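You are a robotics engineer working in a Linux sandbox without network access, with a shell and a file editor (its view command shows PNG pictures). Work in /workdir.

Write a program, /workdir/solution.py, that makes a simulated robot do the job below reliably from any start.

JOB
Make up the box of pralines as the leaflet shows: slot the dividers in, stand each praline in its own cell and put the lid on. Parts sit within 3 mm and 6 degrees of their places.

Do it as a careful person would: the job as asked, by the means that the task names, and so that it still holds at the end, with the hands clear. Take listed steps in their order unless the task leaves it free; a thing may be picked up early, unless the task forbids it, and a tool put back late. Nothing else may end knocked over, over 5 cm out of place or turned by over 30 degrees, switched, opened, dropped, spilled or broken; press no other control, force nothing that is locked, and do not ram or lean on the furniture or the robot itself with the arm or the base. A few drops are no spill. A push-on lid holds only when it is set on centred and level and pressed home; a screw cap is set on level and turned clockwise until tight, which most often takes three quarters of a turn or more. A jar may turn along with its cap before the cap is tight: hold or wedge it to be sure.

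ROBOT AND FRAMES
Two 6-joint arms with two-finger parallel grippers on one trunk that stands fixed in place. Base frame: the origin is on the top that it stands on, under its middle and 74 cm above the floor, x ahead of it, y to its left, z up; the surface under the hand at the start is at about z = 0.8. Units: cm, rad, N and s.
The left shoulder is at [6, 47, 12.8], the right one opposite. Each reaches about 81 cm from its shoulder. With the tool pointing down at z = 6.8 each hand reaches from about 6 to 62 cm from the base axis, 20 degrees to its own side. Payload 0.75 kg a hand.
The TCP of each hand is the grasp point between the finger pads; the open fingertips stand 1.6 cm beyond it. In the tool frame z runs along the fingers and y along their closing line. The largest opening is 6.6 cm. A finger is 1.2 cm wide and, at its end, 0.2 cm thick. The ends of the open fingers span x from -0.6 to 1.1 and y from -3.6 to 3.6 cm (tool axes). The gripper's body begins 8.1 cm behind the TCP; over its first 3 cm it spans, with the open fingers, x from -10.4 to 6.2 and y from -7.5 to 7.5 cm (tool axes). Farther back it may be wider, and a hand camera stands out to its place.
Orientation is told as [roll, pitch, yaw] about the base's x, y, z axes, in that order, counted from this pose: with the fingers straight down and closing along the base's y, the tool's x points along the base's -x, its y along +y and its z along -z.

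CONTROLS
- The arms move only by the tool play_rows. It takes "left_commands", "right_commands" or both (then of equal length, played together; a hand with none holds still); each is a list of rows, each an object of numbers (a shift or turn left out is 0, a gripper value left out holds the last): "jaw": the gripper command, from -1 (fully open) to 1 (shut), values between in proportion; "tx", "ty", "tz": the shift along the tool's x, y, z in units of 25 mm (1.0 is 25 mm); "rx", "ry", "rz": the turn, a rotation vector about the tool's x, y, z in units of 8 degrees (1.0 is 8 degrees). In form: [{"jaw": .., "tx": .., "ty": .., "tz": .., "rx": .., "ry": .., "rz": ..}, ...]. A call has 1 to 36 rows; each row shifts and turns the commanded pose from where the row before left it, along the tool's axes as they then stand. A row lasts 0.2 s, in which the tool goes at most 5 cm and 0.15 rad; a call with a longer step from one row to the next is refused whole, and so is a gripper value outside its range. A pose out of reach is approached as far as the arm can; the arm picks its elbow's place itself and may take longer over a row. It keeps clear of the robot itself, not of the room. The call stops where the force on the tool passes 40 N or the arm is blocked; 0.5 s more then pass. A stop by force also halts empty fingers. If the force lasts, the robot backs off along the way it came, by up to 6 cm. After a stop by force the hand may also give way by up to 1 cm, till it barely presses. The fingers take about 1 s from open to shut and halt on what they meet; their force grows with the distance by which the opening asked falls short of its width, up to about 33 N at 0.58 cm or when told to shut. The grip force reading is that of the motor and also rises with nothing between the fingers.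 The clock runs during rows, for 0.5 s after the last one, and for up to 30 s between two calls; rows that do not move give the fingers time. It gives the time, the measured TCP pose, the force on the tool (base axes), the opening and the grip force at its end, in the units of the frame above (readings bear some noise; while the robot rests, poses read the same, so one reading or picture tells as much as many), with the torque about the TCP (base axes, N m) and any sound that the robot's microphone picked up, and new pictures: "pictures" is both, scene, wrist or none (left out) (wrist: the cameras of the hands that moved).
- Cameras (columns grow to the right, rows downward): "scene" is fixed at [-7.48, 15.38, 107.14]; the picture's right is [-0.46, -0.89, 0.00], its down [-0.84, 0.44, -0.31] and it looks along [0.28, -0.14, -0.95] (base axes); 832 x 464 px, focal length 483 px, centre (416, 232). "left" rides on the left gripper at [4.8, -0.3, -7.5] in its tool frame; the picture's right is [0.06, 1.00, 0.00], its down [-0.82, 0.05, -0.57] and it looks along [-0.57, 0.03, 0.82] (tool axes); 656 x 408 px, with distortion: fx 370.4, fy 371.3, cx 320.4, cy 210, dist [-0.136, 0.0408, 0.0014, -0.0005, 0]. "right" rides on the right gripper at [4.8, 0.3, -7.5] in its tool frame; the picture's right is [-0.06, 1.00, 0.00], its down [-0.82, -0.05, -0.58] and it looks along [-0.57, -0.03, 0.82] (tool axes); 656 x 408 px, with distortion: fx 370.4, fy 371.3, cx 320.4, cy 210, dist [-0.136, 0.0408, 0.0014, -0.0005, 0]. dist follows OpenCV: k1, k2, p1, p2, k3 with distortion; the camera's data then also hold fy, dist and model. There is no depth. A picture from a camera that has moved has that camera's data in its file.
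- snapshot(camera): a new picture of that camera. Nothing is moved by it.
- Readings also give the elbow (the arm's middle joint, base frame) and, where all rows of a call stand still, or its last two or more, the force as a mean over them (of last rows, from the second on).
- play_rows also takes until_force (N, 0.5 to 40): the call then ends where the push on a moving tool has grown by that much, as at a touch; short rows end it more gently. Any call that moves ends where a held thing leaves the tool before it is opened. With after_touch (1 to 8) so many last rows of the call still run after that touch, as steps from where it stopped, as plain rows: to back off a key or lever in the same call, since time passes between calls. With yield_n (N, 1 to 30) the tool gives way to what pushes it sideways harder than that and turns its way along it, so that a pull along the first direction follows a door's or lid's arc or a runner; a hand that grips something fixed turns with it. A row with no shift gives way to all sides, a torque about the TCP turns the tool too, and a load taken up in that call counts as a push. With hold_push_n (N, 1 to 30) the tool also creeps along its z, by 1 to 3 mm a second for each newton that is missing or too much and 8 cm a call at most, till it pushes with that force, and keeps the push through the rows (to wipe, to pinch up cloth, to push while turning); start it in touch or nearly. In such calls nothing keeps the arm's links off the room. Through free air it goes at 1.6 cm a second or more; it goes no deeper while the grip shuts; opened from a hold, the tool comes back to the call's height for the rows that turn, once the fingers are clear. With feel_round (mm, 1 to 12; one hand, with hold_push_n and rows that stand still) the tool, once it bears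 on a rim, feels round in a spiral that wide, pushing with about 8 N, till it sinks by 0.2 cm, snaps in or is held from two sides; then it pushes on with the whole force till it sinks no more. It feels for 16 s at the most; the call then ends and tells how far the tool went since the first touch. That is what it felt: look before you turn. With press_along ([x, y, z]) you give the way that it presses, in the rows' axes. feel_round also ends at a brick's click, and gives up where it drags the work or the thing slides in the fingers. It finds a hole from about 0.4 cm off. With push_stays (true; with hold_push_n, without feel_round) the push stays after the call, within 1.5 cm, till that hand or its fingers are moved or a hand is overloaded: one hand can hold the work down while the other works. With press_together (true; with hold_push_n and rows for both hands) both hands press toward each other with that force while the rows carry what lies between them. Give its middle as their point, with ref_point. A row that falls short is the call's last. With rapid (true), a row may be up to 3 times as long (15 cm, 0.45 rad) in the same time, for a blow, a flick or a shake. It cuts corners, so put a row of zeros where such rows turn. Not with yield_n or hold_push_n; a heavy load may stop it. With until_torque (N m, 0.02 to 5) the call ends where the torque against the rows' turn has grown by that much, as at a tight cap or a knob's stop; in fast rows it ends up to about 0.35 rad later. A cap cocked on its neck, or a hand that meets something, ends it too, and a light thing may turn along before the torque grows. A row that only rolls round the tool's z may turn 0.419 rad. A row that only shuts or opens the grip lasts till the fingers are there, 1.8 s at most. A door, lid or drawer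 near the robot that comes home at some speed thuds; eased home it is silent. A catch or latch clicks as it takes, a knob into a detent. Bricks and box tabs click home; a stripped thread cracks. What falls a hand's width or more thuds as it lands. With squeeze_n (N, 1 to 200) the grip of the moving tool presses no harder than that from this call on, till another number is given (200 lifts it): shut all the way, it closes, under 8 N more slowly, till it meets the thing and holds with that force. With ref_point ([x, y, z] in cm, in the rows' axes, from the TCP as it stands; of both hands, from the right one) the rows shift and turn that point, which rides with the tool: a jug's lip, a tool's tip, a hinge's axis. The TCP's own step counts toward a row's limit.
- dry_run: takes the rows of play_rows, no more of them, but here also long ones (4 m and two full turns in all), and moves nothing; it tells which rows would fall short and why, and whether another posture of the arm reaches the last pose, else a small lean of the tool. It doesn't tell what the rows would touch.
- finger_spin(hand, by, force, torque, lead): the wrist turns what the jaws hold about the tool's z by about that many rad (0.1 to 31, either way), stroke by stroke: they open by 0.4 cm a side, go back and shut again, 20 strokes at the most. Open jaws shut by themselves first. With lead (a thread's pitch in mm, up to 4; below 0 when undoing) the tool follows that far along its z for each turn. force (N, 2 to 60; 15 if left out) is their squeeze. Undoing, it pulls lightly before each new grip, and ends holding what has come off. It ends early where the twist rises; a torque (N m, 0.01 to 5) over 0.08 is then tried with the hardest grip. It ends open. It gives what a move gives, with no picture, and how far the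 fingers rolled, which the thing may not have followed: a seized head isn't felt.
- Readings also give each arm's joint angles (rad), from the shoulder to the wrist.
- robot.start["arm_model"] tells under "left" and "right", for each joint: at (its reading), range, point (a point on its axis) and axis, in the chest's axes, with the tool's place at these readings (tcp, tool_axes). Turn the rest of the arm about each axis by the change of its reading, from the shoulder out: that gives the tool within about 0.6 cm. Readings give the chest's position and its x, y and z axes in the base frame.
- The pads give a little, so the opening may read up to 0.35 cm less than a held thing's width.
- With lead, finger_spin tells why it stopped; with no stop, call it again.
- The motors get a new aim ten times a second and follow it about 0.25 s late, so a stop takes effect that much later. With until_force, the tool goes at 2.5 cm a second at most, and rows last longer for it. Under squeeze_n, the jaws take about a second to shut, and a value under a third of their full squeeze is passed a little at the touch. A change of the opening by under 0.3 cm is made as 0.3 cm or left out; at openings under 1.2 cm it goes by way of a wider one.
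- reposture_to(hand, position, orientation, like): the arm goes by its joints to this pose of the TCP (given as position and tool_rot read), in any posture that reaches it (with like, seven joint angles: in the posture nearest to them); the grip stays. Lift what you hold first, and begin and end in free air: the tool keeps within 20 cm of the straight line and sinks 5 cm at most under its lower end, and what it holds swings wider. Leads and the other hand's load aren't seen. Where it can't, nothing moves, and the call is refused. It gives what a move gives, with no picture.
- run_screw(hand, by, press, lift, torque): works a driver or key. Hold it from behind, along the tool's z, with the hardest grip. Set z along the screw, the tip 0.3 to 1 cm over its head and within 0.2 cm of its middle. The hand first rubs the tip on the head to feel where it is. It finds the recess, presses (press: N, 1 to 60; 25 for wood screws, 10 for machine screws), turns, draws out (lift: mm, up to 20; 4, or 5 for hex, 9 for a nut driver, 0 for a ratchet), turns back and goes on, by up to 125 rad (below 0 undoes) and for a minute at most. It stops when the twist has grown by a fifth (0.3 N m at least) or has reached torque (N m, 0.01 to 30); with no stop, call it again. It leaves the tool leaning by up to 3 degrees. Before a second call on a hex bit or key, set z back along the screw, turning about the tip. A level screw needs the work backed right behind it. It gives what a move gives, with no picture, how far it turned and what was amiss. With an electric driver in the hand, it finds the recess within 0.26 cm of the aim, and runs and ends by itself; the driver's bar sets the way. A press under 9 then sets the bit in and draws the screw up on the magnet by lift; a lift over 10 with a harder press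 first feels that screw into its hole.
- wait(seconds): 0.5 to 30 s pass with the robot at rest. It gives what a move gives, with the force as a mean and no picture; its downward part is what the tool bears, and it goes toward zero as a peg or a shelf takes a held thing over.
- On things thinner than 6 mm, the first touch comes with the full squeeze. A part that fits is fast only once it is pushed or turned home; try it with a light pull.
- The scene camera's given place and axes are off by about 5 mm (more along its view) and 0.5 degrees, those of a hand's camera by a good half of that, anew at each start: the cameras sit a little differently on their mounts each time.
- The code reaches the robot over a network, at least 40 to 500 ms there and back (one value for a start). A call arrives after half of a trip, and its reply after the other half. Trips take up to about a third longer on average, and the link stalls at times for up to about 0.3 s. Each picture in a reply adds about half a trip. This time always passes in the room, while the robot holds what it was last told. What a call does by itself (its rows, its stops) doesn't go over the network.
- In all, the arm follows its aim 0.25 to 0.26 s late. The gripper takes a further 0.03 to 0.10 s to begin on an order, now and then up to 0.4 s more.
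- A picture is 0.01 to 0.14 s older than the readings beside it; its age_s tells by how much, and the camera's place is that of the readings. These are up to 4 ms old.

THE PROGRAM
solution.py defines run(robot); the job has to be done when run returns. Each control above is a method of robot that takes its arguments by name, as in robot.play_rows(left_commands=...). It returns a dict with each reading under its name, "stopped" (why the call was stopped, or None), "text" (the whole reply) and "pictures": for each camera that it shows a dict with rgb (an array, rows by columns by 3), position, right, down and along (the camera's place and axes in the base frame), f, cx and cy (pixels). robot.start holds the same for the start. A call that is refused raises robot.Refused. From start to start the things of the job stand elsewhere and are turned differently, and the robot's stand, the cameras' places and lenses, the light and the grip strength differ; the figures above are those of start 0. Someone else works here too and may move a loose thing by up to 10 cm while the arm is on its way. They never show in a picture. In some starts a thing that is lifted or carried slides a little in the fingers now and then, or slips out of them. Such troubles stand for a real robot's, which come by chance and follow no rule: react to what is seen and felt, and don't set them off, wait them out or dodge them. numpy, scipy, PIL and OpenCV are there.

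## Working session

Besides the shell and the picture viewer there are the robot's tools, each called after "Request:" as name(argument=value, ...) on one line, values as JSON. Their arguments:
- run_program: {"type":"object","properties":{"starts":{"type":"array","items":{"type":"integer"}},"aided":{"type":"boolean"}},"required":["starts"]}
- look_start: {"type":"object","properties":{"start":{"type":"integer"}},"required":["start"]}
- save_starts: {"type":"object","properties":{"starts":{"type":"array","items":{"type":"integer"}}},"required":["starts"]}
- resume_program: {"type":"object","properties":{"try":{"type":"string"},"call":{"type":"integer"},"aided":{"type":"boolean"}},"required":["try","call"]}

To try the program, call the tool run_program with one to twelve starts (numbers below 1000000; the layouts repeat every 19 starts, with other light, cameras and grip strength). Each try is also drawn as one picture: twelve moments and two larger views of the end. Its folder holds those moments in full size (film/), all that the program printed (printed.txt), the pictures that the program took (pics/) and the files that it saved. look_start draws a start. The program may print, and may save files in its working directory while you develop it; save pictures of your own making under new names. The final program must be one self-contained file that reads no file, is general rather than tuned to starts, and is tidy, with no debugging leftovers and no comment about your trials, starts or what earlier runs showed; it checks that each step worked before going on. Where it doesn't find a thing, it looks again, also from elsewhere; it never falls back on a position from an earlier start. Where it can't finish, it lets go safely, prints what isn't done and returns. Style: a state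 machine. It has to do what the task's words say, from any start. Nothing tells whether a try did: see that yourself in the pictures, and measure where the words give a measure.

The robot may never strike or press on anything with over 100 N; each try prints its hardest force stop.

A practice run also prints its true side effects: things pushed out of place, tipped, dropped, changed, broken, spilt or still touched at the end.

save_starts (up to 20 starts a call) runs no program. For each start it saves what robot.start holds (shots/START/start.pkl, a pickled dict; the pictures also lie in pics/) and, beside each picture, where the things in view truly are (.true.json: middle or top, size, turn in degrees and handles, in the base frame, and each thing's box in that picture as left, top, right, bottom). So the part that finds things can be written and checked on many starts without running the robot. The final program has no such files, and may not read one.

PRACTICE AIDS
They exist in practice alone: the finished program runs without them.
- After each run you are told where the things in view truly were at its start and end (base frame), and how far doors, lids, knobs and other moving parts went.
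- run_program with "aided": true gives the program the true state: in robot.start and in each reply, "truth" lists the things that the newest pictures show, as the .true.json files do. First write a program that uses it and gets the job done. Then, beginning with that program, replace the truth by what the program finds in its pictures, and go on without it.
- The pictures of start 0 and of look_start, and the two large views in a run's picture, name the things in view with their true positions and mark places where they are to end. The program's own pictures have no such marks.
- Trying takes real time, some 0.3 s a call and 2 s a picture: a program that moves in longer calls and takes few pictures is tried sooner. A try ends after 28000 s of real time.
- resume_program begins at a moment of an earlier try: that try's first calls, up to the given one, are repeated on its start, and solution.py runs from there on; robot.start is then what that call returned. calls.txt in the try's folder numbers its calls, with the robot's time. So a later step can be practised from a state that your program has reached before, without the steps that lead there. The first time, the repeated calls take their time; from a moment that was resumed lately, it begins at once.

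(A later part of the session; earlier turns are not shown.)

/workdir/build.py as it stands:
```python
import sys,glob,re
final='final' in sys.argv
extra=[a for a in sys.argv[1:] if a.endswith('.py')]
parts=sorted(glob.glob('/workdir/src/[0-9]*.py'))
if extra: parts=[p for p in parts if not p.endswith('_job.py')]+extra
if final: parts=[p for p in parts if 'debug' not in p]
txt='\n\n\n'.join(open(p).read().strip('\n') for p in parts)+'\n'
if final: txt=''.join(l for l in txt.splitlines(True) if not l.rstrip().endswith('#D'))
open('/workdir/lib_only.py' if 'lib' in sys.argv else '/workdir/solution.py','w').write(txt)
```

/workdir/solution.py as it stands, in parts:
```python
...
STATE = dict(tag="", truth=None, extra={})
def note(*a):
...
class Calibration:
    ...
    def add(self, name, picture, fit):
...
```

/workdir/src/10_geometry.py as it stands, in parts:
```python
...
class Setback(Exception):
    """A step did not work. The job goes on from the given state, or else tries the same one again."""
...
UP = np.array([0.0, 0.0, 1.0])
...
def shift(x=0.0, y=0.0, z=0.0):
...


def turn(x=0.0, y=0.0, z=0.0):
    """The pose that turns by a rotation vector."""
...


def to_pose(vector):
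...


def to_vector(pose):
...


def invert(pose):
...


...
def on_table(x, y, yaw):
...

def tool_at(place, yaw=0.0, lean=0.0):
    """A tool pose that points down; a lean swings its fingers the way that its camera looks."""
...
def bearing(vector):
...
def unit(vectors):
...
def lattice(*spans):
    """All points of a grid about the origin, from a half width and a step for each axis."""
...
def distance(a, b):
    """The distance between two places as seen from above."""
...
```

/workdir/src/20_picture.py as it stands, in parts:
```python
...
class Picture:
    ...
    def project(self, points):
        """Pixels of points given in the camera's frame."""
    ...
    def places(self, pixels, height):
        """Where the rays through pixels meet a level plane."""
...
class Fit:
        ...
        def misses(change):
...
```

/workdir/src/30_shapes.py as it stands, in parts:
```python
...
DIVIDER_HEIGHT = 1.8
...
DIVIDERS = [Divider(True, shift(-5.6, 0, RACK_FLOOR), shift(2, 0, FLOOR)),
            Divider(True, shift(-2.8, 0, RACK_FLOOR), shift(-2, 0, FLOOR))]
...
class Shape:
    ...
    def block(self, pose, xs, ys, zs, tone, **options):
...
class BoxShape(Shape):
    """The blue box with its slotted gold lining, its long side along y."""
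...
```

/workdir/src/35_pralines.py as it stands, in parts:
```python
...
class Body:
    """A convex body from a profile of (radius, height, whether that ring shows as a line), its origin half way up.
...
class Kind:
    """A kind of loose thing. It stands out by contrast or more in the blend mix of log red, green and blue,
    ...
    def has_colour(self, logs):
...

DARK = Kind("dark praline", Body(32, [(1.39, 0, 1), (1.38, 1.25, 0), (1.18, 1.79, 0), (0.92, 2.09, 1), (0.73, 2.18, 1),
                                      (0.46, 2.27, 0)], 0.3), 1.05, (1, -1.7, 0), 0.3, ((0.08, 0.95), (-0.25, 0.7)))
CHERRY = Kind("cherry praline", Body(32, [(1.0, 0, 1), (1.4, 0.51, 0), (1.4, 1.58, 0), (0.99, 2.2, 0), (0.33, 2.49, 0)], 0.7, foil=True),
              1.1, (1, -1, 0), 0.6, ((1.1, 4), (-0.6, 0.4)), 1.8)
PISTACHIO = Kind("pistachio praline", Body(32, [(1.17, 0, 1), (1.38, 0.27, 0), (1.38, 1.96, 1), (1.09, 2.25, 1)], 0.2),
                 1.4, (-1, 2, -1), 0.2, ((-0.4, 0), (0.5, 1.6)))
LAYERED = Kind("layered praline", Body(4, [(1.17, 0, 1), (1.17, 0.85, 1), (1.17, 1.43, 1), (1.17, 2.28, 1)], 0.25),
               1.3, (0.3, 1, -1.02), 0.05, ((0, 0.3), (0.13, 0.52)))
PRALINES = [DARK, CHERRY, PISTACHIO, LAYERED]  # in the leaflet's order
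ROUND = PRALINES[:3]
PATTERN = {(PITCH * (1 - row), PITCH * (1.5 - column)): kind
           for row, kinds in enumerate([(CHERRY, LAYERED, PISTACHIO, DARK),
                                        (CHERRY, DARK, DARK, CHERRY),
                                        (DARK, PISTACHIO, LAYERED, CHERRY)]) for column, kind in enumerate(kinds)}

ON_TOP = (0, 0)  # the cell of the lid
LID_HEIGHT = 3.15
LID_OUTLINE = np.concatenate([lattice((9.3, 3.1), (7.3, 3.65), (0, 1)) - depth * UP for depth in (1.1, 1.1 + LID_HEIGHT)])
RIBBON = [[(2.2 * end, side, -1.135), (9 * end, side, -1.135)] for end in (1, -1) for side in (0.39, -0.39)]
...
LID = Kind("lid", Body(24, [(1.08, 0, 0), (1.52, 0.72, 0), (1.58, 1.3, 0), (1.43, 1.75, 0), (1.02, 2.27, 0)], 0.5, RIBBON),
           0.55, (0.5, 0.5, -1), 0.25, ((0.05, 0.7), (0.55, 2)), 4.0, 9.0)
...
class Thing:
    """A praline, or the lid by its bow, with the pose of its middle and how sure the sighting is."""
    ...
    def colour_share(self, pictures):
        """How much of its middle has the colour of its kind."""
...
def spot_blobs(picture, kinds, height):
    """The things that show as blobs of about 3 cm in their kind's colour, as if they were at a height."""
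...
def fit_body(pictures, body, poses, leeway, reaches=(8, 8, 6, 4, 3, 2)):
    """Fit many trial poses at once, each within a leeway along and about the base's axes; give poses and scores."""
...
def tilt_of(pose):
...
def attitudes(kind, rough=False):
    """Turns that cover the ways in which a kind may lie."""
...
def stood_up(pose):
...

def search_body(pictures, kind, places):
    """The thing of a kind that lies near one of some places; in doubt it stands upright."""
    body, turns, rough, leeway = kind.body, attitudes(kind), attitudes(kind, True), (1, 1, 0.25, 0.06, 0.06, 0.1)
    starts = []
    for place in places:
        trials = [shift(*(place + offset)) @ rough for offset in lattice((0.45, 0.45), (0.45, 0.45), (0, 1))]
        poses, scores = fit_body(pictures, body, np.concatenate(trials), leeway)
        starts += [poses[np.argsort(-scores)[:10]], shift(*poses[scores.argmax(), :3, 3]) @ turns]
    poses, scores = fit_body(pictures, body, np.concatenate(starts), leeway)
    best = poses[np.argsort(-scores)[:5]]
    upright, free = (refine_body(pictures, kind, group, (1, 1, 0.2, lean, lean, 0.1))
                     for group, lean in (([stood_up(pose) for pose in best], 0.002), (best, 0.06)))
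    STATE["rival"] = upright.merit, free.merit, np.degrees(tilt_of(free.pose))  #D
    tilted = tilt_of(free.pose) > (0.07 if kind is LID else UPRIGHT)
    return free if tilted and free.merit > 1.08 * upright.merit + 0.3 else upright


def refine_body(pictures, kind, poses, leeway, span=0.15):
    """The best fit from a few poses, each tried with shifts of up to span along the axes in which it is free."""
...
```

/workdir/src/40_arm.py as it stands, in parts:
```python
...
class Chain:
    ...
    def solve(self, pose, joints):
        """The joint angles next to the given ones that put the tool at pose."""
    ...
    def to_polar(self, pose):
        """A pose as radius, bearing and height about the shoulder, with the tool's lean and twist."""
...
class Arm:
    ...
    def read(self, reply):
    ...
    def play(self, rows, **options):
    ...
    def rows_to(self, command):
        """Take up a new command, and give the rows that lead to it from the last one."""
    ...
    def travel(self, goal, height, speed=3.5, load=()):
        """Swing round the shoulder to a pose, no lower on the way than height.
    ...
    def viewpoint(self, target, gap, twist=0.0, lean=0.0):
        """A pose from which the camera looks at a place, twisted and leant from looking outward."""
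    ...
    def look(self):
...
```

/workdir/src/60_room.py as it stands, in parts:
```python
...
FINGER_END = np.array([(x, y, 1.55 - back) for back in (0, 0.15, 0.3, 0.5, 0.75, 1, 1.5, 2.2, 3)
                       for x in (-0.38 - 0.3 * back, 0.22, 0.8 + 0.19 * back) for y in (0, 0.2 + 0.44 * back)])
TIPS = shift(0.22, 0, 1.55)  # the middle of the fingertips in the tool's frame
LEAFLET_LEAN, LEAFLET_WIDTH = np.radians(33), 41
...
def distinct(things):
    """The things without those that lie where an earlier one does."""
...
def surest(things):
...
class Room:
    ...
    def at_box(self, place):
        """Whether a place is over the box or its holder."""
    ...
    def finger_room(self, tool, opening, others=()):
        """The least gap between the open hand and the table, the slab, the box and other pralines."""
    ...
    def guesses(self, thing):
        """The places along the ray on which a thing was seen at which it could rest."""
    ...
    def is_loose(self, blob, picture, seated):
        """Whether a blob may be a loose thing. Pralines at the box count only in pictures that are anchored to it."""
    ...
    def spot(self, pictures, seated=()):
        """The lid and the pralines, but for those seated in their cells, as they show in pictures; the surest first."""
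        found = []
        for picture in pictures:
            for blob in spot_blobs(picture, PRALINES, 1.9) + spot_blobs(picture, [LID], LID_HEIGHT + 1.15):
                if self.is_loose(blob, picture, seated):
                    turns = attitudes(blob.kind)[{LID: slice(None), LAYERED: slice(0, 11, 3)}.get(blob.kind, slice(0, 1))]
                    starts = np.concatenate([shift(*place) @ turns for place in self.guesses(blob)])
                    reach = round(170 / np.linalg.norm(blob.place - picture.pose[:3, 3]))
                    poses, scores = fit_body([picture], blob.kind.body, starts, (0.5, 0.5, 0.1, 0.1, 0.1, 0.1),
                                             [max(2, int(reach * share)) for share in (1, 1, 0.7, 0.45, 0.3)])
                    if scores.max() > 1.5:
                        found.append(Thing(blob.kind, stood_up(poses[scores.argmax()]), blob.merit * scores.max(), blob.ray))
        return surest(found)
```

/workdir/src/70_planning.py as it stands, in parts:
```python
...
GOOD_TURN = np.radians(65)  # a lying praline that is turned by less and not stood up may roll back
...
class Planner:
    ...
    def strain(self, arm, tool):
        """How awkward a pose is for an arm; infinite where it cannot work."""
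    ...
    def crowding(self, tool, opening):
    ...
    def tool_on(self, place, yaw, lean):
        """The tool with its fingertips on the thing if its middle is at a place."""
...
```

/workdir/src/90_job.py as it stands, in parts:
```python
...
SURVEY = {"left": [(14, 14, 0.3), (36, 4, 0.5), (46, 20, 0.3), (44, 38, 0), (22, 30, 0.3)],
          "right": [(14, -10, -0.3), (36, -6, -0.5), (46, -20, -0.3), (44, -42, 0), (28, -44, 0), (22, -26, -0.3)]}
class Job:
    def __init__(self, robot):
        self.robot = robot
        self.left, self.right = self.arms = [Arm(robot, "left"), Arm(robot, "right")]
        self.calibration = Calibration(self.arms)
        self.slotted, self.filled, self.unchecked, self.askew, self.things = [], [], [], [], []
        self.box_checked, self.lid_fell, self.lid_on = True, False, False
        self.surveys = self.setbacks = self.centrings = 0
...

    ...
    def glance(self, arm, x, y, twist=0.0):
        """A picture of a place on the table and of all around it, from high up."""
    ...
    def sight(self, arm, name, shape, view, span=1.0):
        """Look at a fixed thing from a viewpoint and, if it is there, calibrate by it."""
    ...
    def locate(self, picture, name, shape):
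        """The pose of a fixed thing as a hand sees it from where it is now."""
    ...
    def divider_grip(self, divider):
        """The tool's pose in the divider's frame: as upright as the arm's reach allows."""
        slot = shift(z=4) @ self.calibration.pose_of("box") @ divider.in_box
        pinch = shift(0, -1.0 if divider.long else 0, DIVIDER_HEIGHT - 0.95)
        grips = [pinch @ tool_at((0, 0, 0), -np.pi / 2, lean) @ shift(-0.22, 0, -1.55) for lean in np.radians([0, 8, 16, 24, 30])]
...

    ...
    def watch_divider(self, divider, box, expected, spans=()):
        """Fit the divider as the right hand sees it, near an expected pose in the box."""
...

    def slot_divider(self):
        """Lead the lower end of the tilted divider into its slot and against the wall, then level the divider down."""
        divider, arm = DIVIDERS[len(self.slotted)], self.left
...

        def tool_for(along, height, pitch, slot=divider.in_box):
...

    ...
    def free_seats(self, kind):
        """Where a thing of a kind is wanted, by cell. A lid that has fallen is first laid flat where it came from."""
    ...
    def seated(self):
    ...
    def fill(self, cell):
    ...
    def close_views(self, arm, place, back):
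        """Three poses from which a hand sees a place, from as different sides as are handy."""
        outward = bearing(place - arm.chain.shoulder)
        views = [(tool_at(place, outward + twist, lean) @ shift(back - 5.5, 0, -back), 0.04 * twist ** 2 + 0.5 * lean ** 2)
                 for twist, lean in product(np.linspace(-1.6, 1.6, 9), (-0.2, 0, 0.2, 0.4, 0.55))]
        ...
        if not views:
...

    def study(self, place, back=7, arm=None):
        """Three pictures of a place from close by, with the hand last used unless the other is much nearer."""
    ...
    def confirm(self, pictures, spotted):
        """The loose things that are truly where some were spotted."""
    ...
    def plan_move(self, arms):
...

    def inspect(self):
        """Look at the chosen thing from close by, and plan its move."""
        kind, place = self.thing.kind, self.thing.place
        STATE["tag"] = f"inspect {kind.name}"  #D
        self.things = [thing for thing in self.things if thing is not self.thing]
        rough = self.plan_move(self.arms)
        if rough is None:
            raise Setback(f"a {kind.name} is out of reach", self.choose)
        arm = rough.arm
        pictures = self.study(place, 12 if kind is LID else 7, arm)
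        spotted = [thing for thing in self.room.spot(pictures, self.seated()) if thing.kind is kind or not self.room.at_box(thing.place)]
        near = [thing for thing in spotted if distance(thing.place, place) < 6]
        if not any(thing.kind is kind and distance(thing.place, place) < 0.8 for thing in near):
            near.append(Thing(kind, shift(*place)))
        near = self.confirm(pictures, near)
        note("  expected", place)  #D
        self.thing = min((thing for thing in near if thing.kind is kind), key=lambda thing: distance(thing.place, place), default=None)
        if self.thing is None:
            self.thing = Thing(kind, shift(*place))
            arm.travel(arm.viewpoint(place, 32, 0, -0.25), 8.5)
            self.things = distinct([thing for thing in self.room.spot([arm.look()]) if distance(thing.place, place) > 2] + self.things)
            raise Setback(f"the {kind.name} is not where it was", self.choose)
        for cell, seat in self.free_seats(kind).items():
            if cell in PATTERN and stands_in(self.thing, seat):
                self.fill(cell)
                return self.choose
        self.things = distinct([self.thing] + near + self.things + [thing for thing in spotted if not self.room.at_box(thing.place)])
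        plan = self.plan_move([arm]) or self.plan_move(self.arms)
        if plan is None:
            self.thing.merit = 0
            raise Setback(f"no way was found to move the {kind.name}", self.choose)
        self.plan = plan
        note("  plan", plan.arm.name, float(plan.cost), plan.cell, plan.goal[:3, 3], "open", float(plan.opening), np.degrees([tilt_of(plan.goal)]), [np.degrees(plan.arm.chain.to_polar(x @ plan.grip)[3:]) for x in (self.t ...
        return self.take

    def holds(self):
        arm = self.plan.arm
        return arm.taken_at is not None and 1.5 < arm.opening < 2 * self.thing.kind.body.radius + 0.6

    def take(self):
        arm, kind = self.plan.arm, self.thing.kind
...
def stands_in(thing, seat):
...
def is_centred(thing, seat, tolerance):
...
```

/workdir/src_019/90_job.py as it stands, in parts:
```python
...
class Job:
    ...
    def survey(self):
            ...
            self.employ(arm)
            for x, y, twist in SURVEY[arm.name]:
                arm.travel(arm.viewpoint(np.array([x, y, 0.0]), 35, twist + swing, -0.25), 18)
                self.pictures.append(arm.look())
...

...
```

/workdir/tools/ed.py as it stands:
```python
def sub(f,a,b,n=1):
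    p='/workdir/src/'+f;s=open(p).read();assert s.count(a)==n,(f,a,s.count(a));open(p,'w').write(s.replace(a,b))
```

```bash
cd /workdir && cp -r src src_026b && for f in src/[1-9]*.py; do [ $f = src/15_debug.py ] || awk 'length>120 && !/#D$/ {print FILENAME":"FNR": "$0}' $f; done | sed 's#src/##'
```

```text
10_geometry.py:96:     return np.array(list(product(*(step * np.arange(-round(half / step), round(half / step) + 1) for half, step in spans))))
20_picture.py:76:         return cv2.remap(self.rgb, pixels, None, cv2.INTER_LINEAR), cv2.remap(self.clear, pixels, None, cv2.INTER_LINEAR) > 0.5
20_picture.py:131:         pixels = np.clip(picture.project((seen + slides[:, None]).astype(np.float32)).round().astype(int), 0, picture.size - 1)
30_shapes.py:147:             self.block(pose, (inner + 0.32, inner + 0.55), (-half - 0.55, half + 0.55), (0, height - 0.1), 0.0, tracked=False)
30_shapes.py:148:             self.block(pose, (inner + 1.14, inner + 2.3), (-0.7 * half, 0.7 * half), (-0.4, -0.05), np.nan, tracked=False)
35_pralines.py:23:         edges = [(corners[i, j], around[i, j], faces[i, j], faces[i + 1, j], marked[i]) for i, j in np.ndindex(around.shape[:2])]
35_pralines.py:24:         edges += [(corners[i, j], upward[i, j], walls[i, j], walls[i, j - 1], 0) for i, j in np.ndindex(upward.shape[:2])]
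35_pralines.py:72: CHERRY = Kind("cherry praline", Body(32, [(1.0, 0, 1), (1.4, 0.51, 0), (1.4, 1.58, 0), (0.99, 2.2, 0), (0.33, 2.49, 0)], 0.7, foil=True),
35_pralines.py:87: LID_OUTLINE = np.concatenate([lattice((9.3, 3.1), (7.3, 3.65), (0, 1)) - depth * UP for depth in (1.1, 1.1 + LID_HEIGHT)])
35_pralines.py:90: LID = Kind("lid", Body(24, [(1.08, 0, 0), (1.52, 0.72, 0), (1.58, 1.3, 0), (1.43, 1.75, 0), (1.02, 2.27, 0)], 0.5, RIBBON),
35_pralines.py:113:         colours = [cv2.remap(picture.rgb, picture.pixels(middle).astype(np.float32), None, cv2.INTER_LINEAR) for picture in pictures]
35_pralines.py:128:         for peak in np.argwhere((inner == cv2.dilate(inner, np.ones((9, 9), np.uint8))) & seen & kind.has_colour(middles)):
35_pralines.py:185:             arms, steps = (np.einsum("nij,nj->ni", poses[trial, :3, :3], part[piece]) for part in (body.points, body.steps))
35_pralines.py:200:             weighted = (jacobian * (4 * length * clarity / (1 + (left / (0.35 * reach)) ** 2))[..., None]).swapaxes(1, 2)
35_pralines.py:201:             change = np.linalg.solve(weighted @ jacobian + prior, weighted @ misses[..., None] - (moved @ prior)[..., None])
35_pralines.py:216:         turns = [(yaw, tilt) for tilt in (0, 0.15, -0.15) for yaw in np.arange(36) * np.pi / 36][:36 if rough else None:1 + rough]
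35_pralines.py:220:         turns = [(yaw, tilt) for tilt in (0, np.pi / 2) for yaw in np.arange(0, np.pi / 2 + tilt, np.pi / 22)][::1 + rough]
35_pralines.py:248:     poses, scores = fit_body(pictures, kind.body, [step @ pose for pose in poses for step in shifts], leeway, (6, 5, 4, 3, 2))
40_arm.py:211:                 self.play(self.rows_to(self.chain.solve(shift(z=-0.25) @ self.chain.pose(self.command), self.command)) + [{}])
60_room.py:16:     return np.concatenate([(FINGER_END + [0, half, 0]) * [1, side, 1] for half in np.arange(opening / 2, 0.7, -0.17) for side in (1, -1)])
60_room.py:52:             usual = np.median(np.concatenate([np.log(own[mask] + 4) for owner, own, mask in views if owner is arm]) @ [1, -1, 0])
60_room.py:54:             bare |= seen & (logs @ [1, -1, 0] < min(usual, -0.06) + 0.05) & (logs @ [0, 1, -1] < 0.5) & (logs @ [0, 1, -1] > 0)
60_room.py:64:         """The pose of the middle of the leaflet's foot: a strip of its width behind the box is covered, the rim of it is not."""
60_room.py:67:         trials = np.array([self.box @ on_table(x + 24, y, yaw) for x, y, yaw in lattice((10, 0.7), (16, 1), (0.28, 0.04))])
60_room.py:83:         by_leaflet = (z * np.sin(LEAFLET_LEAN) - x * np.cos(LEAFLET_LEAN) < margin) & (np.abs(y) < LEAFLET_WIDTH / 2 + margin) & (z < 26)
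60_room.py:94:         """A pose on a hand's way, raised over the lid and drawn to the table's middle until the hand and its load are clear."""
60_room.py:116:         return next((rise for rise in np.arange(0, 2, 0.05) if self.finger_room(shift(z=rise) @ tool, opening) > 0.02), 2)
60_room.py:123:             room = np.minimum(room, np.linalg.norm((places - thing.place)[:, :2], axis=1) - (11.5 if thing.kind is LID else 1.5))
60_room.py:152:                     turns = attitudes(blob.kind)[{LID: slice(None), LAYERED: slice(0, 11, 3)}.get(blob.kind, slice(0, 1))]
60_room.py:158:                         found.append(Thing(blob.kind, stood_up(poses[scores.argmax()]), blob.merit * scores.max(), blob.ray))
70_planning.py:49:         """How the fingers best fit round the thing, as cost, tool pose and opening; in the box they may have to stay high."""
70_planning.py:54:             options.append((self.crowding(raised, width + play) + 1.2 * (2 - play) ** 2 + 150 * rise ** 2, raised, width + play))
70_planning.py:58:         """The best grip at a lean for each way in which the thing then tilts, as cost, tool pose, opening and that tilt."""
70_planning.py:77:         for (cell, seat), eighth in product(seats.items(), range(0, 8, 4 if kind is LID else 1 if kind in ROUND else 2)):
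70_planning.py:80:             options.append((self.strain(arm, shift(z=0.5) @ goal @ grip) + 0.3 * (eighth % 2 == 0) + 0.08 * far_side, goal, cell))
70_planning.py:95:             costs += 0.7 * np.maximum(11 - room, 0) + (np.linalg.norm((places - arm.chain.shoulder)[:, :2], axis=1) - 37) ** 2 / 30
70_planning.py:103:         """The best way to end with a lean at one of some places, with room for a further turn, as cost, place and yaw."""
70_planning.py:110:                     again = self.tool_on(place + 1.3 * UP + roll * turn(z=yaw)[:3, 0], yaw, lean - np.copysign(GOOD_TURN, lean))
90_job.py:99:             self.pictures += [self.glance(arm, x, y + aside * arm.side, twist + swing) for x, y, twist in SURVEY[arm.name]]
90_job.py:112:             if self.sight(self.left, "rack", shape, (28, 0, -0.1), 3) and self.sight(self.left, "rack", shape, (22, -0.9, 0)):
90_job.py:120:         grips = [pinch @ tool_at((0, 0, 0), -np.pi / 2, lean) @ shift(-0.22, 0, -1.55) for lean in np.radians([0, 8, 16, 24, 30])]
90_job.py:126:         work = [shift(z=rise) @ box @ d.in_box @ self.divider_grip(d) for d in DIVIDERS if d.long == long for rise in (0, d.show_height + 1)]
90_job.py:127:         twist = self.calibration.places["box"][2] + (0.7 if long else 1.5) - bearing(box[:3, 3] - self.right.chain.shoulder)
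90_job.py:169:         arm.travel(tool_for(0.3, divider.show_height, tilt, (divider if divider.long else DIVIDERS[2]).in_box), min(9, arm.pose[2, 3] + 1))
90_job.py:251:         views = [(tool_at(place, outward + twist, lean) @ shift(back - 5.5, 0, -back), 0.04 * twist ** 2 + 0.5 * lean ** 2)
90_job.py:256:         rays, costs = unit(np.array([place - (pose @ arm.mount)[:3, 3] for pose, _ in views])), np.array([cost for _, cost in views])
90_job.py:277:         return surest([thing for thing in found if thing.merit * thing.colour_share(pictures) > 0.7 * thing.kind.least_merit
90_job.py:278:                        and thing.place[2] > 0.6 and all(np.linalg.norm(thing.place - other.place) > 1.5 for other in self.seated())])
90_job.py:290:         self.thing = max((thing for thing in self.things if thing.kind is kind), key=lambda thing: thing.merit, default=None)
90_job.py:306:         spotted = [thing for thing in self.room.spot(pictures, self.seated()) if thing.kind is kind or not self.room.at_box(thing.place)]
90_job.py:312:         self.thing = min((thing for thing in near if thing.kind is kind), key=lambda thing: distance(thing.place, place), default=None)
90_job.py:316:             self.things = distinct([thing for thing in self.room.spot([arm.look()]) if distance(thing.place, place) > 2] + self.things)
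90_job.py:322:         self.things = distinct([self.thing] + near + self.things + [thing for thing in spotted if not self.room.at_box(thing.place)])
90_job.py:342:         seen = refine_body([picture], kind, [self.thing.pose], (0.3, 0.3, 0.05, 0.002, 0.002, 0.002 if kind in ROUND else 0.05))
90_job.py:414:         held = refine_body([picture], LID, [expected @ turn(z=yaw) for yaw, in lattice((0.3, 0.05))], (0.15, 0.15, 0.15, 0.03, 0.03, 0.06), 0)
90_job.py:452:         if stands_in(self.thing, seat) and self.centrings < 6 and not is_centred(self.thing, seat, 0.18 + 0.01 * self.centrings):
90_job.py:460:         self.askew = [other for other in self.askew if other != cell] + [cell] * (not is_centred(self.thing, seat, 0.29))
90_job.py:493:         spotted = [thing for thing in self.room.spot(pictures, self.seated()) if thing.kind is not LID and self.room.at_box(thing.place)]
90_job.py:531:         missing = {"dividers not slotted in": len(DIVIDERS) - len(self.slotted), "pralines not in their cells": len(PATTERN) - len(self.filled),
90_job.py:532:                    "pralines not seen to be in the middle of their cells": len(set(self.unchecked + self.askew)), "lid not on": int(not self.lid_on)}
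90_job.py:533:         print("Not done: " + "; ".join(f"{what}: {count}" for what, count in missing.items() if count) if any(missing.values()) else "The box is made up.")
```

```bash
cd /workdir && cat > /tmp/e.py <<'EOF'
exec(open('tools/ed.py').read())
sub('10_geometry.py','''    return np.array(list(product(*(step * np.arange(-round(half / step), round(half / step) + 1) for half, step in spans))))''',
'''    axes = [step * np.arange(-round(half / step), round(half / step) + 1) for half, step in spans]
    return np.array(list(product(*axes)))''')
f='20_picture.py'
sub(f,'''        return cv2.remap(self.rgb, pixels, None, cv2.INTER_LINEAR), cv2.remap(self.clear, pixels, None, cv2.INTER_LINEAR) > 0.5''',
'''        rgb, clear = (cv2.remap(layer, pixels, None, cv2.INTER_LINEAR) for layer in (self.rgb, self.clear))
        return rgb, clear > 0.5''')
sub(f,'''        pixels = np.clip(picture.project((seen + slides[:, None]).astype(np.float32)).round().astype(int), 0, picture.size - 1)''',
'''        pixels = picture.project((seen + slides[:, None]).astype(np.float32))
        pixels = np.clip(pixels.round().astype(int), 0, picture.size - 1)''')
f='30_shapes.py'
sub(f,'''            self.block(pose, (inner + 0.32, inner + 0.55), (-half - 0.55, half + 0.55), (0, height - 0.1), 0.0, tracked=False)
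            self.block(pose, (inner + 1.14, inner + 2.3), (-0.7 * half, 0.7 * half), (-0.4, -0.05), np.nan, tracked=False)''',
'''            wall = pose @ shift(inner)
            self.block(wall, (0.32, 0.55), (-half - 0.55, half + 0.55), (0, height - 0.1), 0.0, tracked=False)
            self.block(wall, (1.14, 2.3), (-0.7 * half, 0.7 * half), (-0.4, -0.05), np.nan, tracked=False)''')
f='35_pralines.py'
sub(f,'''        edges = [(corners[i, j], around[i, j], faces[i, j], faces[i + 1, j], marked[i]) for i, j in np.ndindex(around.shape[:2])]
        edges += [(corners[i, j], upward[i, j], walls[i, j], walls[i, j - 1], 0) for i, j in np.ndindex(upward.shape[:2])]''',
'''        edges = [(corners[i, j], around[i, j], faces[i, j], faces[i + 1, j], marked[i])
                 for i, j in np.ndindex(around.shape[:2])]
        edges += [(corners[i, j], upward[i, j], walls[i, j], walls[i, j - 1], 0)
                  for i, j in np.ndindex(upward.shape[:2])]''')
sub(f,'''DARK = Kind("dark praline", Body(32, [(1.39, 0, 1), (1.38, 1.25, 0), (1.18, 1.79, 0), (0.92, 2.09, 1), (0.73, 2.18, 1),
                                      (0.46, 2.27, 0)], 0.3), 1.05, (1, -1.7, 0), 0.3, ((0.08, 0.95), (-0.25, 0.7)))
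CHERRY = Kind("cherry praline", Body(32, [(1.0, 0, 1), (1.4, 0.51, 0), (1.4, 1.58, 0), (0.99, 2.2, 0), (0.33, 2.49, 0)], 0.7, foil=True),
              1.1, (1, -1, 0), 0.6, ((1.1, 4), (-0.6, 0.4)), 1.8)
PISTACHIO = Kind("pistachio praline", Body(32, [(1.17, 0, 1), (1.38, 0.27, 0), (1.38, 1.96, 1), (1.09, 2.25, 1)], 0.2),
                 1.4, (-1, 2, -1), 0.2, ((-0.4, 0), (0.5, 1.6)))
LAYERED = Kind("layered praline", Body(4, [(1.17, 0, 1), (1.17, 0.85, 1), (1.17, 1.43, 1), (1.17, 2.28, 1)], 0.25),
               1.3, (0.3, 1, -1.02), 0.05, ((0, 0.3), (0.13, 0.52)))
''','''DARK = Kind(
    "dark praline",
    Body(32, [(1.39, 0, 1), (1.38, 1.25, 0), (1.18, 1.79, 0), (0.92, 2.09, 1), (0.73, 2.18, 1), (0.46, 2.27, 0)], 0.3),
    grip_height=1.05, mix=(1, -1.7, 0), contrast=0.3, colours=((0.08, 0.95), (-0.25, 0.7)))
CHERRY = Kind(
    "cherry praline",
    Body(32, [(1.0, 0, 1), (1.4, 0.51, 0), (1.4, 1.58, 0), (0.99, 2.2, 0), (0.33, 2.49, 0)], 0.7, foil=True),
    grip_height=1.1, mix=(1, -1, 0), contrast=0.6, colours=((1.1, 4), (-0.6, 0.4)), least_merit=1.8)
PISTACHIO = Kind(
    "pistachio praline",
    Body(32, [(1.17, 0, 1), (1.38, 0.27, 0), (1.38, 1.96, 1), (1.09, 2.25, 1)], 0.2),
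    grip_height=1.4, mix=(-1, 2, -1), contrast=0.2, colours=((-0.4, 0), (0.5, 1.6)))
LAYERED = Kind(
    "layered praline",
    Body(4, [(1.17, 0, 1), (1.17, 0.85, 1), (1.17, 1.43, 1), (1.17, 2.28, 1)], 0.25),
    grip_height=1.3, mix=(0.3, 1, -1.02), contrast=0.05, colours=((0, 0.3), (0.13, 0.52)))
''')
sub(f,'''LID_OUTLINE = np.concatenate([lattice((9.3, 3.1), (7.3, 3.65), (0, 1)) - depth * UP for depth in (1.1, 1.1 + LID_HEIGHT)])''',
'''LID_OUTLINE = np.concatenate([lattice((9.3, 3.1), (7.3, 3.65), (0, 1)) - z * UP for z in (1.1, 1.1 + LID_HEIGHT)])''')
sub(f,'''LID = Kind("lid", Body(24, [(1.08, 0, 0), (1.52, 0.72, 0), (1.58, 1.3, 0), (1.43, 1.75, 0), (1.02, 2.27, 0)], 0.5, RIBBON),
           0.55, (0.5, 0.5, -1), 0.25, ((0.05, 0.7), (0.55, 2)), 4.0, 9.0)''',
'''LID = Kind(
    "lid",
    Body(24, [(1.08, 0, 0), (1.52, 0.72, 0), (1.58, 1.3, 0), (1.43, 1.75, 0), (1.02, 2.27, 0)], 0.5, RIBBON),
    grip_height=0.55, mix=(0.5, 0.5, -1), contrast=0.25, colours=((0.05, 0.7), (0.55, 2)), least_merit=4.0, squeeze=9.0)''')
sub(f,'''        colours = [cv2.remap(picture.rgb, picture.pixels(middle).astype(np.float32), None, cv2.INTER_LINEAR) for picture in pictures]''',
'''        colours = [cv2.remap(picture.rgb, picture.pixels(middle).astype(np.float32), None, cv2.INTER_LINEAR)
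                   for picture in pictures]''')
sub(f,'''        for peak in np.argwhere((inner == cv2.dilate(inner, np.ones((9, 9), np.uint8))) & seen & kind.has_colour(middles)):''',
'''        peaks = inner == cv2.dilate(inner, np.ones((9, 9), np.uint8))
        for peak in np.argwhere(peaks & seen & kind.has_colour(middles)):''')
sub(f,'''            arms, steps = (np.einsum("nij,nj->ni", poses[trial, :3, :3], part[piece]) for part in (body.points, body.steps))''',
'''            turns = poses[trial, :3, :3]
            arms, steps = (np.einsum("nij,nj->ni", turns, part[piece]) for part in (body.points, body.steps))''')
sub(f,'''            weighted = (jacobian * (4 * length * clarity / (1 + (left / (0.35 * reach)) ** 2))[..., None]).swapaxes(1, 2)
            change = np.linalg.solve(weighted @ jacobian + prior, weighted @ misses[..., None] - (moved @ prior)[..., None])''',
'''            weights = 4 * length * clarity / (1 + (left / (0.35 * reach)) ** 2)
            weighted = (jacobian * weights[..., None]).swapaxes(1, 2)
            pull = weighted @ misses[..., None] - (moved @ prior)[..., None]
            change = np.linalg.solve(weighted @ jacobian + prior, pull)''')
sub(f,'''        turns = [(yaw, tilt) for tilt in (0, 0.15, -0.15) for yaw in np.arange(36) * np.pi / 36][:36 if rough else None:1 + rough]''',
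'''        tilts = (0,) if rough else (0, 0.15, -0.15)
        turns = [(k * np.pi / 36, tilt) for tilt in tilts for k in range(0, 36, 1 + rough)]''')
sub(f,'''        turns = [(yaw, tilt) for tilt in (0, np.pi / 2) for yaw in np.arange(0, np.pi / 2 + tilt, np.pi / 22)][::1 + rough]''',
'''        turns = [(k * np.pi / 22, tilt) for tilt, count in ((0, 11), (np.pi / 2, 22)) for k in range(count)][::1 + rough]''')
sub(f,'''    poses, scores = fit_body(pictures, kind.body, [step @ pose for pose in poses for step in shifts], leeway, (6, 5, 4, 3, 2))''',
'''    starts = [step @ pose for pose in poses for step in shifts]
    poses, scores = fit_body(pictures, kind.body, starts, leeway, (6, 5, 4, 3, 2))''')
sub('40_arm.py','''                self.play(self.rows_to(self.chain.solve(shift(z=-0.25) @ self.chain.pose(self.command), self.command)) + [{}])''',
'''                lower = self.chain.solve(shift(z=-0.25) @ self.chain.pose(self.command), self.command)
                self.play(self.rows_to(lower) + [{}])''')
f='60_room.py'
sub(f,'''    return np.concatenate([(FINGER_END + [0, half, 0]) * [1, side, 1] for half in np.arange(opening / 2, 0.7, -0.17) for side in (1, -1)])''',
'''    halves = np.arange(opening / 2, 0.7, -0.17)
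    return np.concatenate([(FINGER_END + [0, half, 0]) * [1, side, 1] for half in halves for side in (1, -1)])''')
sub(f,'''            usual = np.median(np.concatenate([np.log(own[mask] + 4) for owner, own, mask in views if owner is arm]) @ [1, -1, 0])
            logs = cv2.GaussianBlur(np.log(rgb + 4), (0, 0), 0.8)
            bare |= seen & (logs @ [1, -1, 0] < min(usual, -0.06) + 0.05) & (logs @ [0, 1, -1] < 0.5) & (logs @ [0, 1, -1] > 0)''',
'''            same_camera = np.concatenate([np.log(own[mask] + 4) for owner, own, mask in views if owner is arm])
            usual = min(np.median(same_camera @ [1, -1, 0]), -0.06)
            logs = cv2.GaussianBlur(np.log(rgb + 4), (0, 0), 0.8)
            redness, yellowness = logs @ [1, -1, 0], logs @ [0, 1, -1]
            bare |= seen & (redness < usual + 0.05) & (yellowness < 0.5) & (yellowness > 0)''')
sub(f,'''"""The pose of the middle of the leaflet's foot: a strip of its width behind the box is covered, the rim of it is not."""''',
'''"""The pose of the middle of the leaflet's foot, from the strip of table that it covers behind the box."""''')
sub(f,'''        trials = np.array([self.box @ on_table(x + 24, y, yaw) for x, y, yaw in lattice((10, 0.7), (16, 1), (0.28, 0.04))])''',
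'''        places = lattice((10, 0.7), (16, 1), (0.28, 0.04)) + [24, 0, 0]
        trials = np.array([self.box @ on_table(*place) for place in places])''')
sub(f,'''        by_leaflet = (z * np.sin(LEAFLET_LEAN) - x * np.cos(LEAFLET_LEAN) < margin) & (np.abs(y) < LEAFLET_WIDTH / 2 + margin) & (z < 26)''',
'''        in_front = z * np.sin(LEAFLET_LEAN) - x * np.cos(LEAFLET_LEAN)
        by_leaflet = (in_front < margin) & (np.abs(y) < LEAFLET_WIDTH / 2 + margin) & (z < 26)''')
sub(f,'''"""A pose on a hand's way, raised over the lid and drawn to the table's middle until the hand and its load are clear."""''',
'''"""A pose on a hand's way, raised over the lid and drawn inward until the hand and its load are clear."""''')
sub(f,'''        return next((rise for rise in np.arange(0, 2, 0.05) if self.finger_room(shift(z=rise) @ tool, opening) > 0.02), 2)''',
'''        return next((z for z in np.arange(0, 2, 0.05) if self.finger_room(shift(z=z) @ tool, opening) > 0.02), 2)''')
sub(f,'''            room = np.minimum(room, np.linalg.norm((places - thing.place)[:, :2], axis=1) - (11.5 if thing.kind is LID else 1.5))''',
'''            radius = 11.5 if thing.kind is LID else 1.5
            room = np.minimum(room, np.linalg.norm((places - thing.place)[:, :2], axis=1) - radius)''')
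sub(f,'''        found = []
        for picture in pictures:
            for blob in spot_blobs(picture, PRALINES, 1.9) + spot_blobs(picture, [LID], LID_HEIGHT + 1.15):
                if self.is_loose(blob, picture, seated):
                    turns = attitudes(blob.kind)[{LID: slice(None), LAYERED: slice(0, 11, 3)}.get(blob.kind, slice(0, 1))]
                    starts = np.concatenate([shift(*place) @ turns for place in self.guesses(blob)])
                    reach = round(170 / np.linalg.norm(blob.place - picture.pose[:3, 3]))
                    poses, scores = fit_body([picture], blob.kind.body, starts, (0.5, 0.5, 0.1, 0.1, 0.1, 0.1),
                                             [max(2, int(reach * share)) for share in (1, 1, 0.7, 0.45, 0.3)])
                    if scores.max() > 1.5:
                        found.append(Thing(blob.kind, stood_up(poses[scores.argmax()]), blob.merit * scores.max(), blob.ray))
        return surest(found)''',
'''        found = []
        for picture in pictures:
            blobs = spot_blobs(picture, PRALINES, 1.9) + spot_blobs(picture, [LID], LID_HEIGHT + 1.15)
            for blob in (blob for blob in blobs if self.is_loose(blob, picture, seated)):
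                pose, score = fit_from_afar(picture, blob, self.guesses(blob))
                if score > 1.5:
                    found.append(Thing(blob.kind, pose, blob.merit * score, blob.ray))
        return surest(found)''')
sub('35_pralines.py','''def search_body(pictures, kind, places):''','''def fit_from_afar(picture, blob, places):
    """The upright pose near one of some places that best fits the outline of a blob, and its score."""
    turns = attitudes(blob.kind)[{LID: slice(None), LAYERED: slice(0, 11, 3)}.get(blob.kind, slice(0, 1))]
    starts = np.concatenate([shift(*place) @ turns for place in places])
    reach = round(170 / np.linalg.norm(blob.place - picture.pose[:3, 3]))
    reaches = [max(2, int(reach * share)) for share in (1, 1, 0.7, 0.45, 0.3)]
    poses, scores = fit_body([picture], blob.kind.body, starts, (0.5, 0.5, 0.1, 0.1, 0.1, 0.1), reaches)
    return stood_up(poses[scores.argmax()]), scores.max()


def search_body(pictures, kind, places):''')
f='70_planning.py'
sub(f,'''"""How the fingers best fit round the thing, as cost, tool pose and opening; in the box they may have to stay high."""''',
'''"""How the fingers best fit round the thing, as cost, tool pose and opening; in the box they may stay high."""''')
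sub(f,'''            options.append((self.crowding(raised, width + play) + 1.2 * (2 - play) ** 2 + 150 * rise ** 2, raised, width + play))''',
'''            cost = self.crowding(raised, width + play) + 1.2 * (2 - play) ** 2 + 150 * rise ** 2
            options.append((cost, raised, width + play))''')
sub(f,'''"""The best grip at a lean for each way in which the thing then tilts, as cost, tool pose, opening and that tilt."""''',
'''"""The best grip at a lean for each way in which the thing then tilts: cost, tool pose, opening and tilt."""''')
sub(f,'''        for (cell, seat), eighth in product(seats.items(), range(0, 8, 4 if kind is LID else 1 if kind in ROUND else 2)):''',
'''        eighths = range(0, 8, 4 if kind is LID else 1 if kind in ROUND else 2)
        for (cell, seat), eighth in product(seats.items(), eighths):''')
sub(f,'''            options.append((self.strain(arm, shift(z=0.5) @ goal @ grip) + 0.3 * (eighth % 2 == 0) + 0.08 * far_side, goal, cell))''',
'''            cost = self.strain(arm, shift(z=0.5) @ goal @ grip) + 0.3 * (eighth % 2 == 0) + 0.08 * far_side
            options.append((cost, goal, cell))''')
sub(f,'''            costs += 0.7 * np.maximum(11 - room, 0) + (np.linalg.norm((places - arm.chain.shoulder)[:, :2], axis=1) - 37) ** 2 / 30''',
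'''            radii = np.linalg.norm((places - arm.chain.shoulder)[:, :2], axis=1)
            costs += 0.7 * np.maximum(11 - room, 0) + (radii - 37) ** 2 / 30''')
sub(f,'''"""The best way to end with a lean at one of some places, with room for a further turn, as cost, place and yaw."""''',
'''"""The best way to end with a lean at one of some places, with room for a further turn: cost, place, yaw."""''')
sub(f,'''                    again = self.tool_on(place + 1.3 * UP + roll * turn(z=yaw)[:3, 0], yaw, lean - np.copysign(GOOD_TURN, lean))''',
'''                    rolled = place + 1.3 * UP + roll * turn(z=yaw)[:3, 0]
                    again = self.tool_on(rolled, yaw, lean - np.copysign(GOOD_TURN, lean))''')
f='90_job.py'
sub(f,'''            self.pictures += [self.glance(arm, x, y + aside * arm.side, twist + swing) for x, y, twist in SURVEY[arm.name]]''',
'''            for x, y, twist in SURVEY[arm.name]:
                self.pictures.append(self.glance(arm, x, y + aside * arm.side, twist + swing))''')
sub(f,'''            if self.sight(self.left, "rack", shape, (28, 0, -0.1), 3) and self.sight(self.left, "rack", shape, (22, -0.9, 0)):''',
'''            if (self.sight(self.left, "rack", shape, (28, 0, -0.1), 3)
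                    and self.sight(self.left, "rack", shape, (22, -0.9, 0))):''')
sub(f,'''        grips = [pinch @ tool_at((0, 0, 0), -np.pi / 2, lean) @ shift(-0.22, 0, -1.55) for lean in np.radians([0, 8, 16, 24, 30])]''',
'''        grips = [tool_at(pinch, -np.pi / 2, lean) @ invert(TIPS) for lean in np.radians([0, 8, 16, 24, 30])]''')
sub(f,'''        pinch = shift(0, -1.0 if divider.long else 0, DIVIDER_HEIGHT - 0.95)''','''        pinch = 0, -1.0 if divider.long else 0, DIVIDER_HEIGHT - 0.95''')
sub(f,'''        work = [shift(z=rise) @ box @ d.in_box @ self.divider_grip(d) for d in DIVIDERS if d.long == long for rise in (0, d.show_height + 1)]
        twist = self.calibration.places["box"][2] + (0.7 if long else 1.5) - bearing(box[:3, 3] - self.right.chain.shoulder)''',
'''        work = [shift(z=rise) @ box @ divider.in_box @ self.divider_grip(divider)
                for divider in DIVIDERS if divider.long == long for rise in (0, divider.show_height + 1)]
        twist = bearing(box[:3, 0]) + (0.7 if long else 1.5) - bearing(box[:3, 3] - self.right.chain.shoulder)''')
sub(f,'''        arm.travel(tool_for(0.3, divider.show_height, tilt, (divider if divider.long else DIVIDERS[2]).in_box), min(9, arm.pose[2, 3] + 1))
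        box = self.locate(arm.look(), "box", BoxShape(self.slotted))
        tool = invert(box) @ arm.pose
        held = self.watch_divider(divider, box, tool @ invert(self.grip), (0.6, 1.5))
        if held.share < 0.45 or held.agreeing < 25:
            raise Setback("the divider does not show in the fingers", self.take_divider if arm.opening < 0.04 else None)
        slip = to_vector(invert(held.pose) @ tool @ invert(self.grip)) * [0, 1, 1, 1, 0, 0]
        self.grip = to_pose(slip * np.where(np.abs(slip) < [1, 0.15, 0.15, 0.008, 1, 1], 0.5, 1)) @ self.grip
''','''        in_view = (divider if divider.long else DIVIDERS[2]).in_box
        arm.travel(tool_for(0.3, divider.show_height, tilt, in_view), min(9, arm.pose[2, 3] + 1))
        box = self.locate(arm.look(), "box", BoxShape(self.slotted))
        self.correct_grip(divider, box)
''')
sub(f,'''    def slot_divider(self):''','''    def correct_grip(self, divider, box):
        """See how the divider truly sits in the fingers."""
        expected = invert(box) @ self.left.pose @ invert(self.grip)
        held = self.watch_divider(divider, box, expected, (0.6, 1.5))
        if held.share < 0.45 or held.agreeing < 25:
            state = self.take_divider if self.left.opening < 0.04 else self.slot_divider
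            raise Setback("the divider does not show in the fingers", state)
        slip = to_vector(invert(held.pose) @ expected) * [0, 1, 1, 1, 0, 0]
        self.grip = to_pose(slip * np.where(np.abs(slip) < [1, 0.15, 0.15, 0.008, 1, 1], 0.5, 1)) @ self.grip

    def slot_divider(self):''')
sub(f,'''        views = [(tool_at(place, outward + twist, lean) @ shift(back - 5.5, 0, -back), 0.04 * twist ** 2 + 0.5 * lean ** 2)
''','''        views = [(tool_at(place, outward + twist, lean) @ drawn_back, 0.04 * twist ** 2 + 0.5 * lean ** 2)
''')
sub(f,'''        outward = bearing(place - arm.chain.shoulder)
''','''        outward, drawn_back = bearing(place - arm.chain.shoulder), shift(back - 5.5, 0, -back)
''')
sub(f,'''        rays, costs = unit(np.array([place - (pose @ arm.mount)[:3, 3] for pose, _ in views])), np.array([cost for _, cost in views])''',
'''        rays = unit(np.array([place - (pose @ arm.mount)[:3, 3] for pose, _ in views]))
        costs = np.array([cost for _, cost in views])''')
sub(f,'''        return surest([thing for thing in found if thing.merit * thing.colour_share(pictures) > 0.7 * thing.kind.least_merit
                       and thing.place[2] > 0.6 and all(np.linalg.norm(thing.place - other.place) > 1.5 for other in self.seated())])''',
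'''        return surest([thing for thing in found if thing.place[2] > 0.6
                       and thing.merit * thing.colour_share(pictures) > 0.7 * thing.kind.least_merit
                       and all(np.linalg.norm(thing.place - other.place) > 1.5 for other in self.seated())])''')
sub(f,'''        self.thing = max((thing for thing in self.things if thing.kind is kind), key=lambda thing: thing.merit, default=None)
        if self.thing is None:
            self.thing, self.box_checked = Thing(kind, np.eye(4)), kind is LID
            raise Setback(f"no {kind.name} is in sight", self.survey)
        return self.inspect
''','''        alike = [thing for thing in self.things if thing.kind is kind]
        self.thing = max(alike, key=lambda thing: thing.merit, default=Thing(kind, np.eye(4)))
        if not alike:
            self.box_checked = kind is LID
            raise Setback(f"no {kind.name} is in sight", self.survey)
        return self.inspect
''')
s=open('src/90_job.py').read()
a=s.index('    def inspect(self):'); b=s.index('    def holds(self):')
s=s[:a]+'''    def inspect(self):
        """Look at the chosen thing from close by, with the hand that is likely to move it."""
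        kind, place = self.thing.kind, self.thing.place
        STATE["tag"] = f"inspect {kind.name}"  #D
        self.things = [thing for thing in self.things if thing is not self.thing]
        rough = self.plan_move(self.arms)
        if rough is None:
            note("  unreachable", place, float(self.thing.merit))  #D
            raise Setback(f"a {kind.name} is out of reach", self.choose)
        pictures = self.study(place, 12 if kind is LID else 7, rough.arm)
        spotted = self.room.spot(pictures, self.seated())
        outside = [thing for thing in spotted if not self.room.at_box(thing.place)]
        near = [thing for thing in spotted
                if distance(thing.place, place) < 6 and (thing.kind is kind or thing in outside)]
        if not any(thing.kind is kind and distance(thing.place, place) < 0.8 for thing in near):
            near.append(Thing(kind, shift(*place)))
        near = self.confirm(pictures, near)
        note("  expected", place)  #D
        alike = [thing for thing in near if thing.kind is kind]
        if not alike:
            raise Setback(f"the {kind.name} is not where it was", self.look_around)
        self.thing = min(alike, key=lambda thing: distance(thing.place, place))
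        for cell, seat in self.free_seats(kind).items():
            if cell in PATTERN and stands_in(self.thing, seat):
                self.fill(cell)
                return self.choose
        self.things = distinct([self.thing] + near + self.things + outside)
        return self.decide

    def look_around(self):
        """Look for things around the place where one was missed."""
        arm, place = self.at_work, self.thing.place
        arm.travel(arm.viewpoint(place, 32, 0, -0.25), 8.5)
        elsewhere = [thing for thing in self.room.spot([arm.look()]) if distance(thing.place, place) > 2]
        self.things = distinct(elsewhere + self.things)
        return self.choose

    def decide(self):
        """Plan the thing's move, with the hand that has looked at it if that can do it."""
        plan = self.plan_move([self.at_work]) or self.plan_move(self.arms)
        if plan is None:
            self.thing.merit = 0
            raise Setback(f"no way was found to move the {self.thing.kind.name}", self.choose)
        self.plan = plan
        note("  plan", plan.arm.name, float(plan.cost), plan.cell, plan.goal[:3, 3], "open", float(plan.opening), np.degrees([tilt_of(plan.goal)]), [np.degrees(plan.arm.chain.to_polar(x @ plan.grip)[3:]) for x in (self.thing.pose, plan.goal)])  #D
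        return self.take

'''+s[b:]
open('src/90_job.py','w').write(s)
sub(f,'''        seen = refine_body([picture], kind, [self.thing.pose], (0.3, 0.3, 0.05, 0.002, 0.002, 0.002 if kind in ROUND else 0.05))''',
'''        leeway = 0.3, 0.3, 0.05, 0.002, 0.002, 0.002 if kind in ROUND else 0.05
        seen = refine_body([picture], kind, [self.thing.pose], leeway)''')
sub(f,'''        held = refine_body([picture], LID, [expected @ turn(z=yaw) for yaw, in lattice((0.3, 0.05))], (0.15, 0.15, 0.15, 0.03, 0.03, 0.06), 0)''',
'''        turned = [expected @ turn(z=yaw) for yaw, in lattice((0.3, 0.05))]
        held = refine_body([picture], LID, turned, (0.15, 0.15, 0.15, 0.03, 0.03, 0.06), 0)''')
sub(f,'''        if stands_in(self.thing, seat) and self.centrings < 6 and not is_centred(self.thing, seat, 0.18 + 0.01 * self.centrings):
            return self.centre
''','''        centred = is_centred(self.thing, seat, 0.18 + 0.01 * self.centrings)
        if stands_in(self.thing, seat) and not centred and self.centrings < 6:
            return self.centre
''')
sub(f,'''        self.askew = [other for other in self.askew if other != cell] + [cell] * (not is_centred(self.thing, seat, 0.29))
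''','''        self.askew.discard(cell)
        if not is_centred(self.thing, seat, 0.29):
            self.askew.add(cell)
''')
sub(f,'''        self.slotted, self.filled, self.unchecked, self.askew, self.things = [], [], [], [], []''',
'''        self.slotted, self.things = [], []  # the dividers that are in, and the loose things that are known
        self.filled, self.unchecked, self.askew = [], [], set()  # cells''')
sub(f,'''        spotted = [thing for thing in self.room.spot(pictures, self.seated()) if thing.kind is not LID and self.room.at_box(thing.place)]''',
'''        spotted = [thing for thing in self.room.spot(pictures, self.seated())
                   if thing.kind is not LID and self.room.at_box(thing.place)]''')
sub(f,'''        missing = {"dividers not slotted in": len(DIVIDERS) - len(self.slotted), "pralines not in their cells": len(PATTERN) - len(self.filled),
                   "pralines not seen to be in the middle of their cells": len(set(self.unchecked + self.askew)), "lid not on": int(not self.lid_on)}
        print("Not done: " + "; ".join(f"{what}: {count}" for what, count in missing.items() if count) if any(missing.values()) else "The box is made up.")''',
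'''        counts = {"dividers not slotted in": len(DIVIDERS) - len(self.slotted),
                  "pralines not in their cells": len(PATTERN) - len(self.filled),
                  "pralines not seen to be in the middle of their cells": len(self.askew.union(self.unchecked)),
                  "lid not on": int(not self.lid_on)}
        missing = [f"{what}: {count}" for what, count in counts.items() if count]
        print("Not done: " + "; ".join(missing) if missing else "The box is made up.")''')
EOF
python /tmp/e.py; python build.py final; awk 'length>120 {print FNR": "$0}' solution.py; python tools/lint.py; python build.py; python - <<'EOF'
import numpy as np
print(len(np.arange(0,np.pi/2,np.pi/22)),len(np.arange(0,np.pi,np.pi/22)))
EOF
```

```text
762:         turns = [(k * np.pi / 22, tilt) for tilt, count in ((0, 11), (np.pi / 2, 22)) for k in range(count)][::1 + rough]
once: ['run']
undefined: set()
attrs never read: set()
longest [120, 120, 120, 120, 121] 0
11 22
```

```bash
cd /workdir && cat > /tmp/e.py <<'EOF'
exec(open('tools/ed.py').read())
sub('35_pralines.py','''        turns = [(k * np.pi / 22, tilt) for tilt, count in ((0, 11), (np.pi / 2, 22)) for k in range(count)][::1 + rough]''',
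'''        turns = [(k * np.pi / 22, tilt) for tilt, yaws in ((0, 11), (np.pi / 2, 22)) for k in range(yaws)][::1 + rough]''')
EOF
python /tmp/e.py; python build.py
```

```text
(no output)
```

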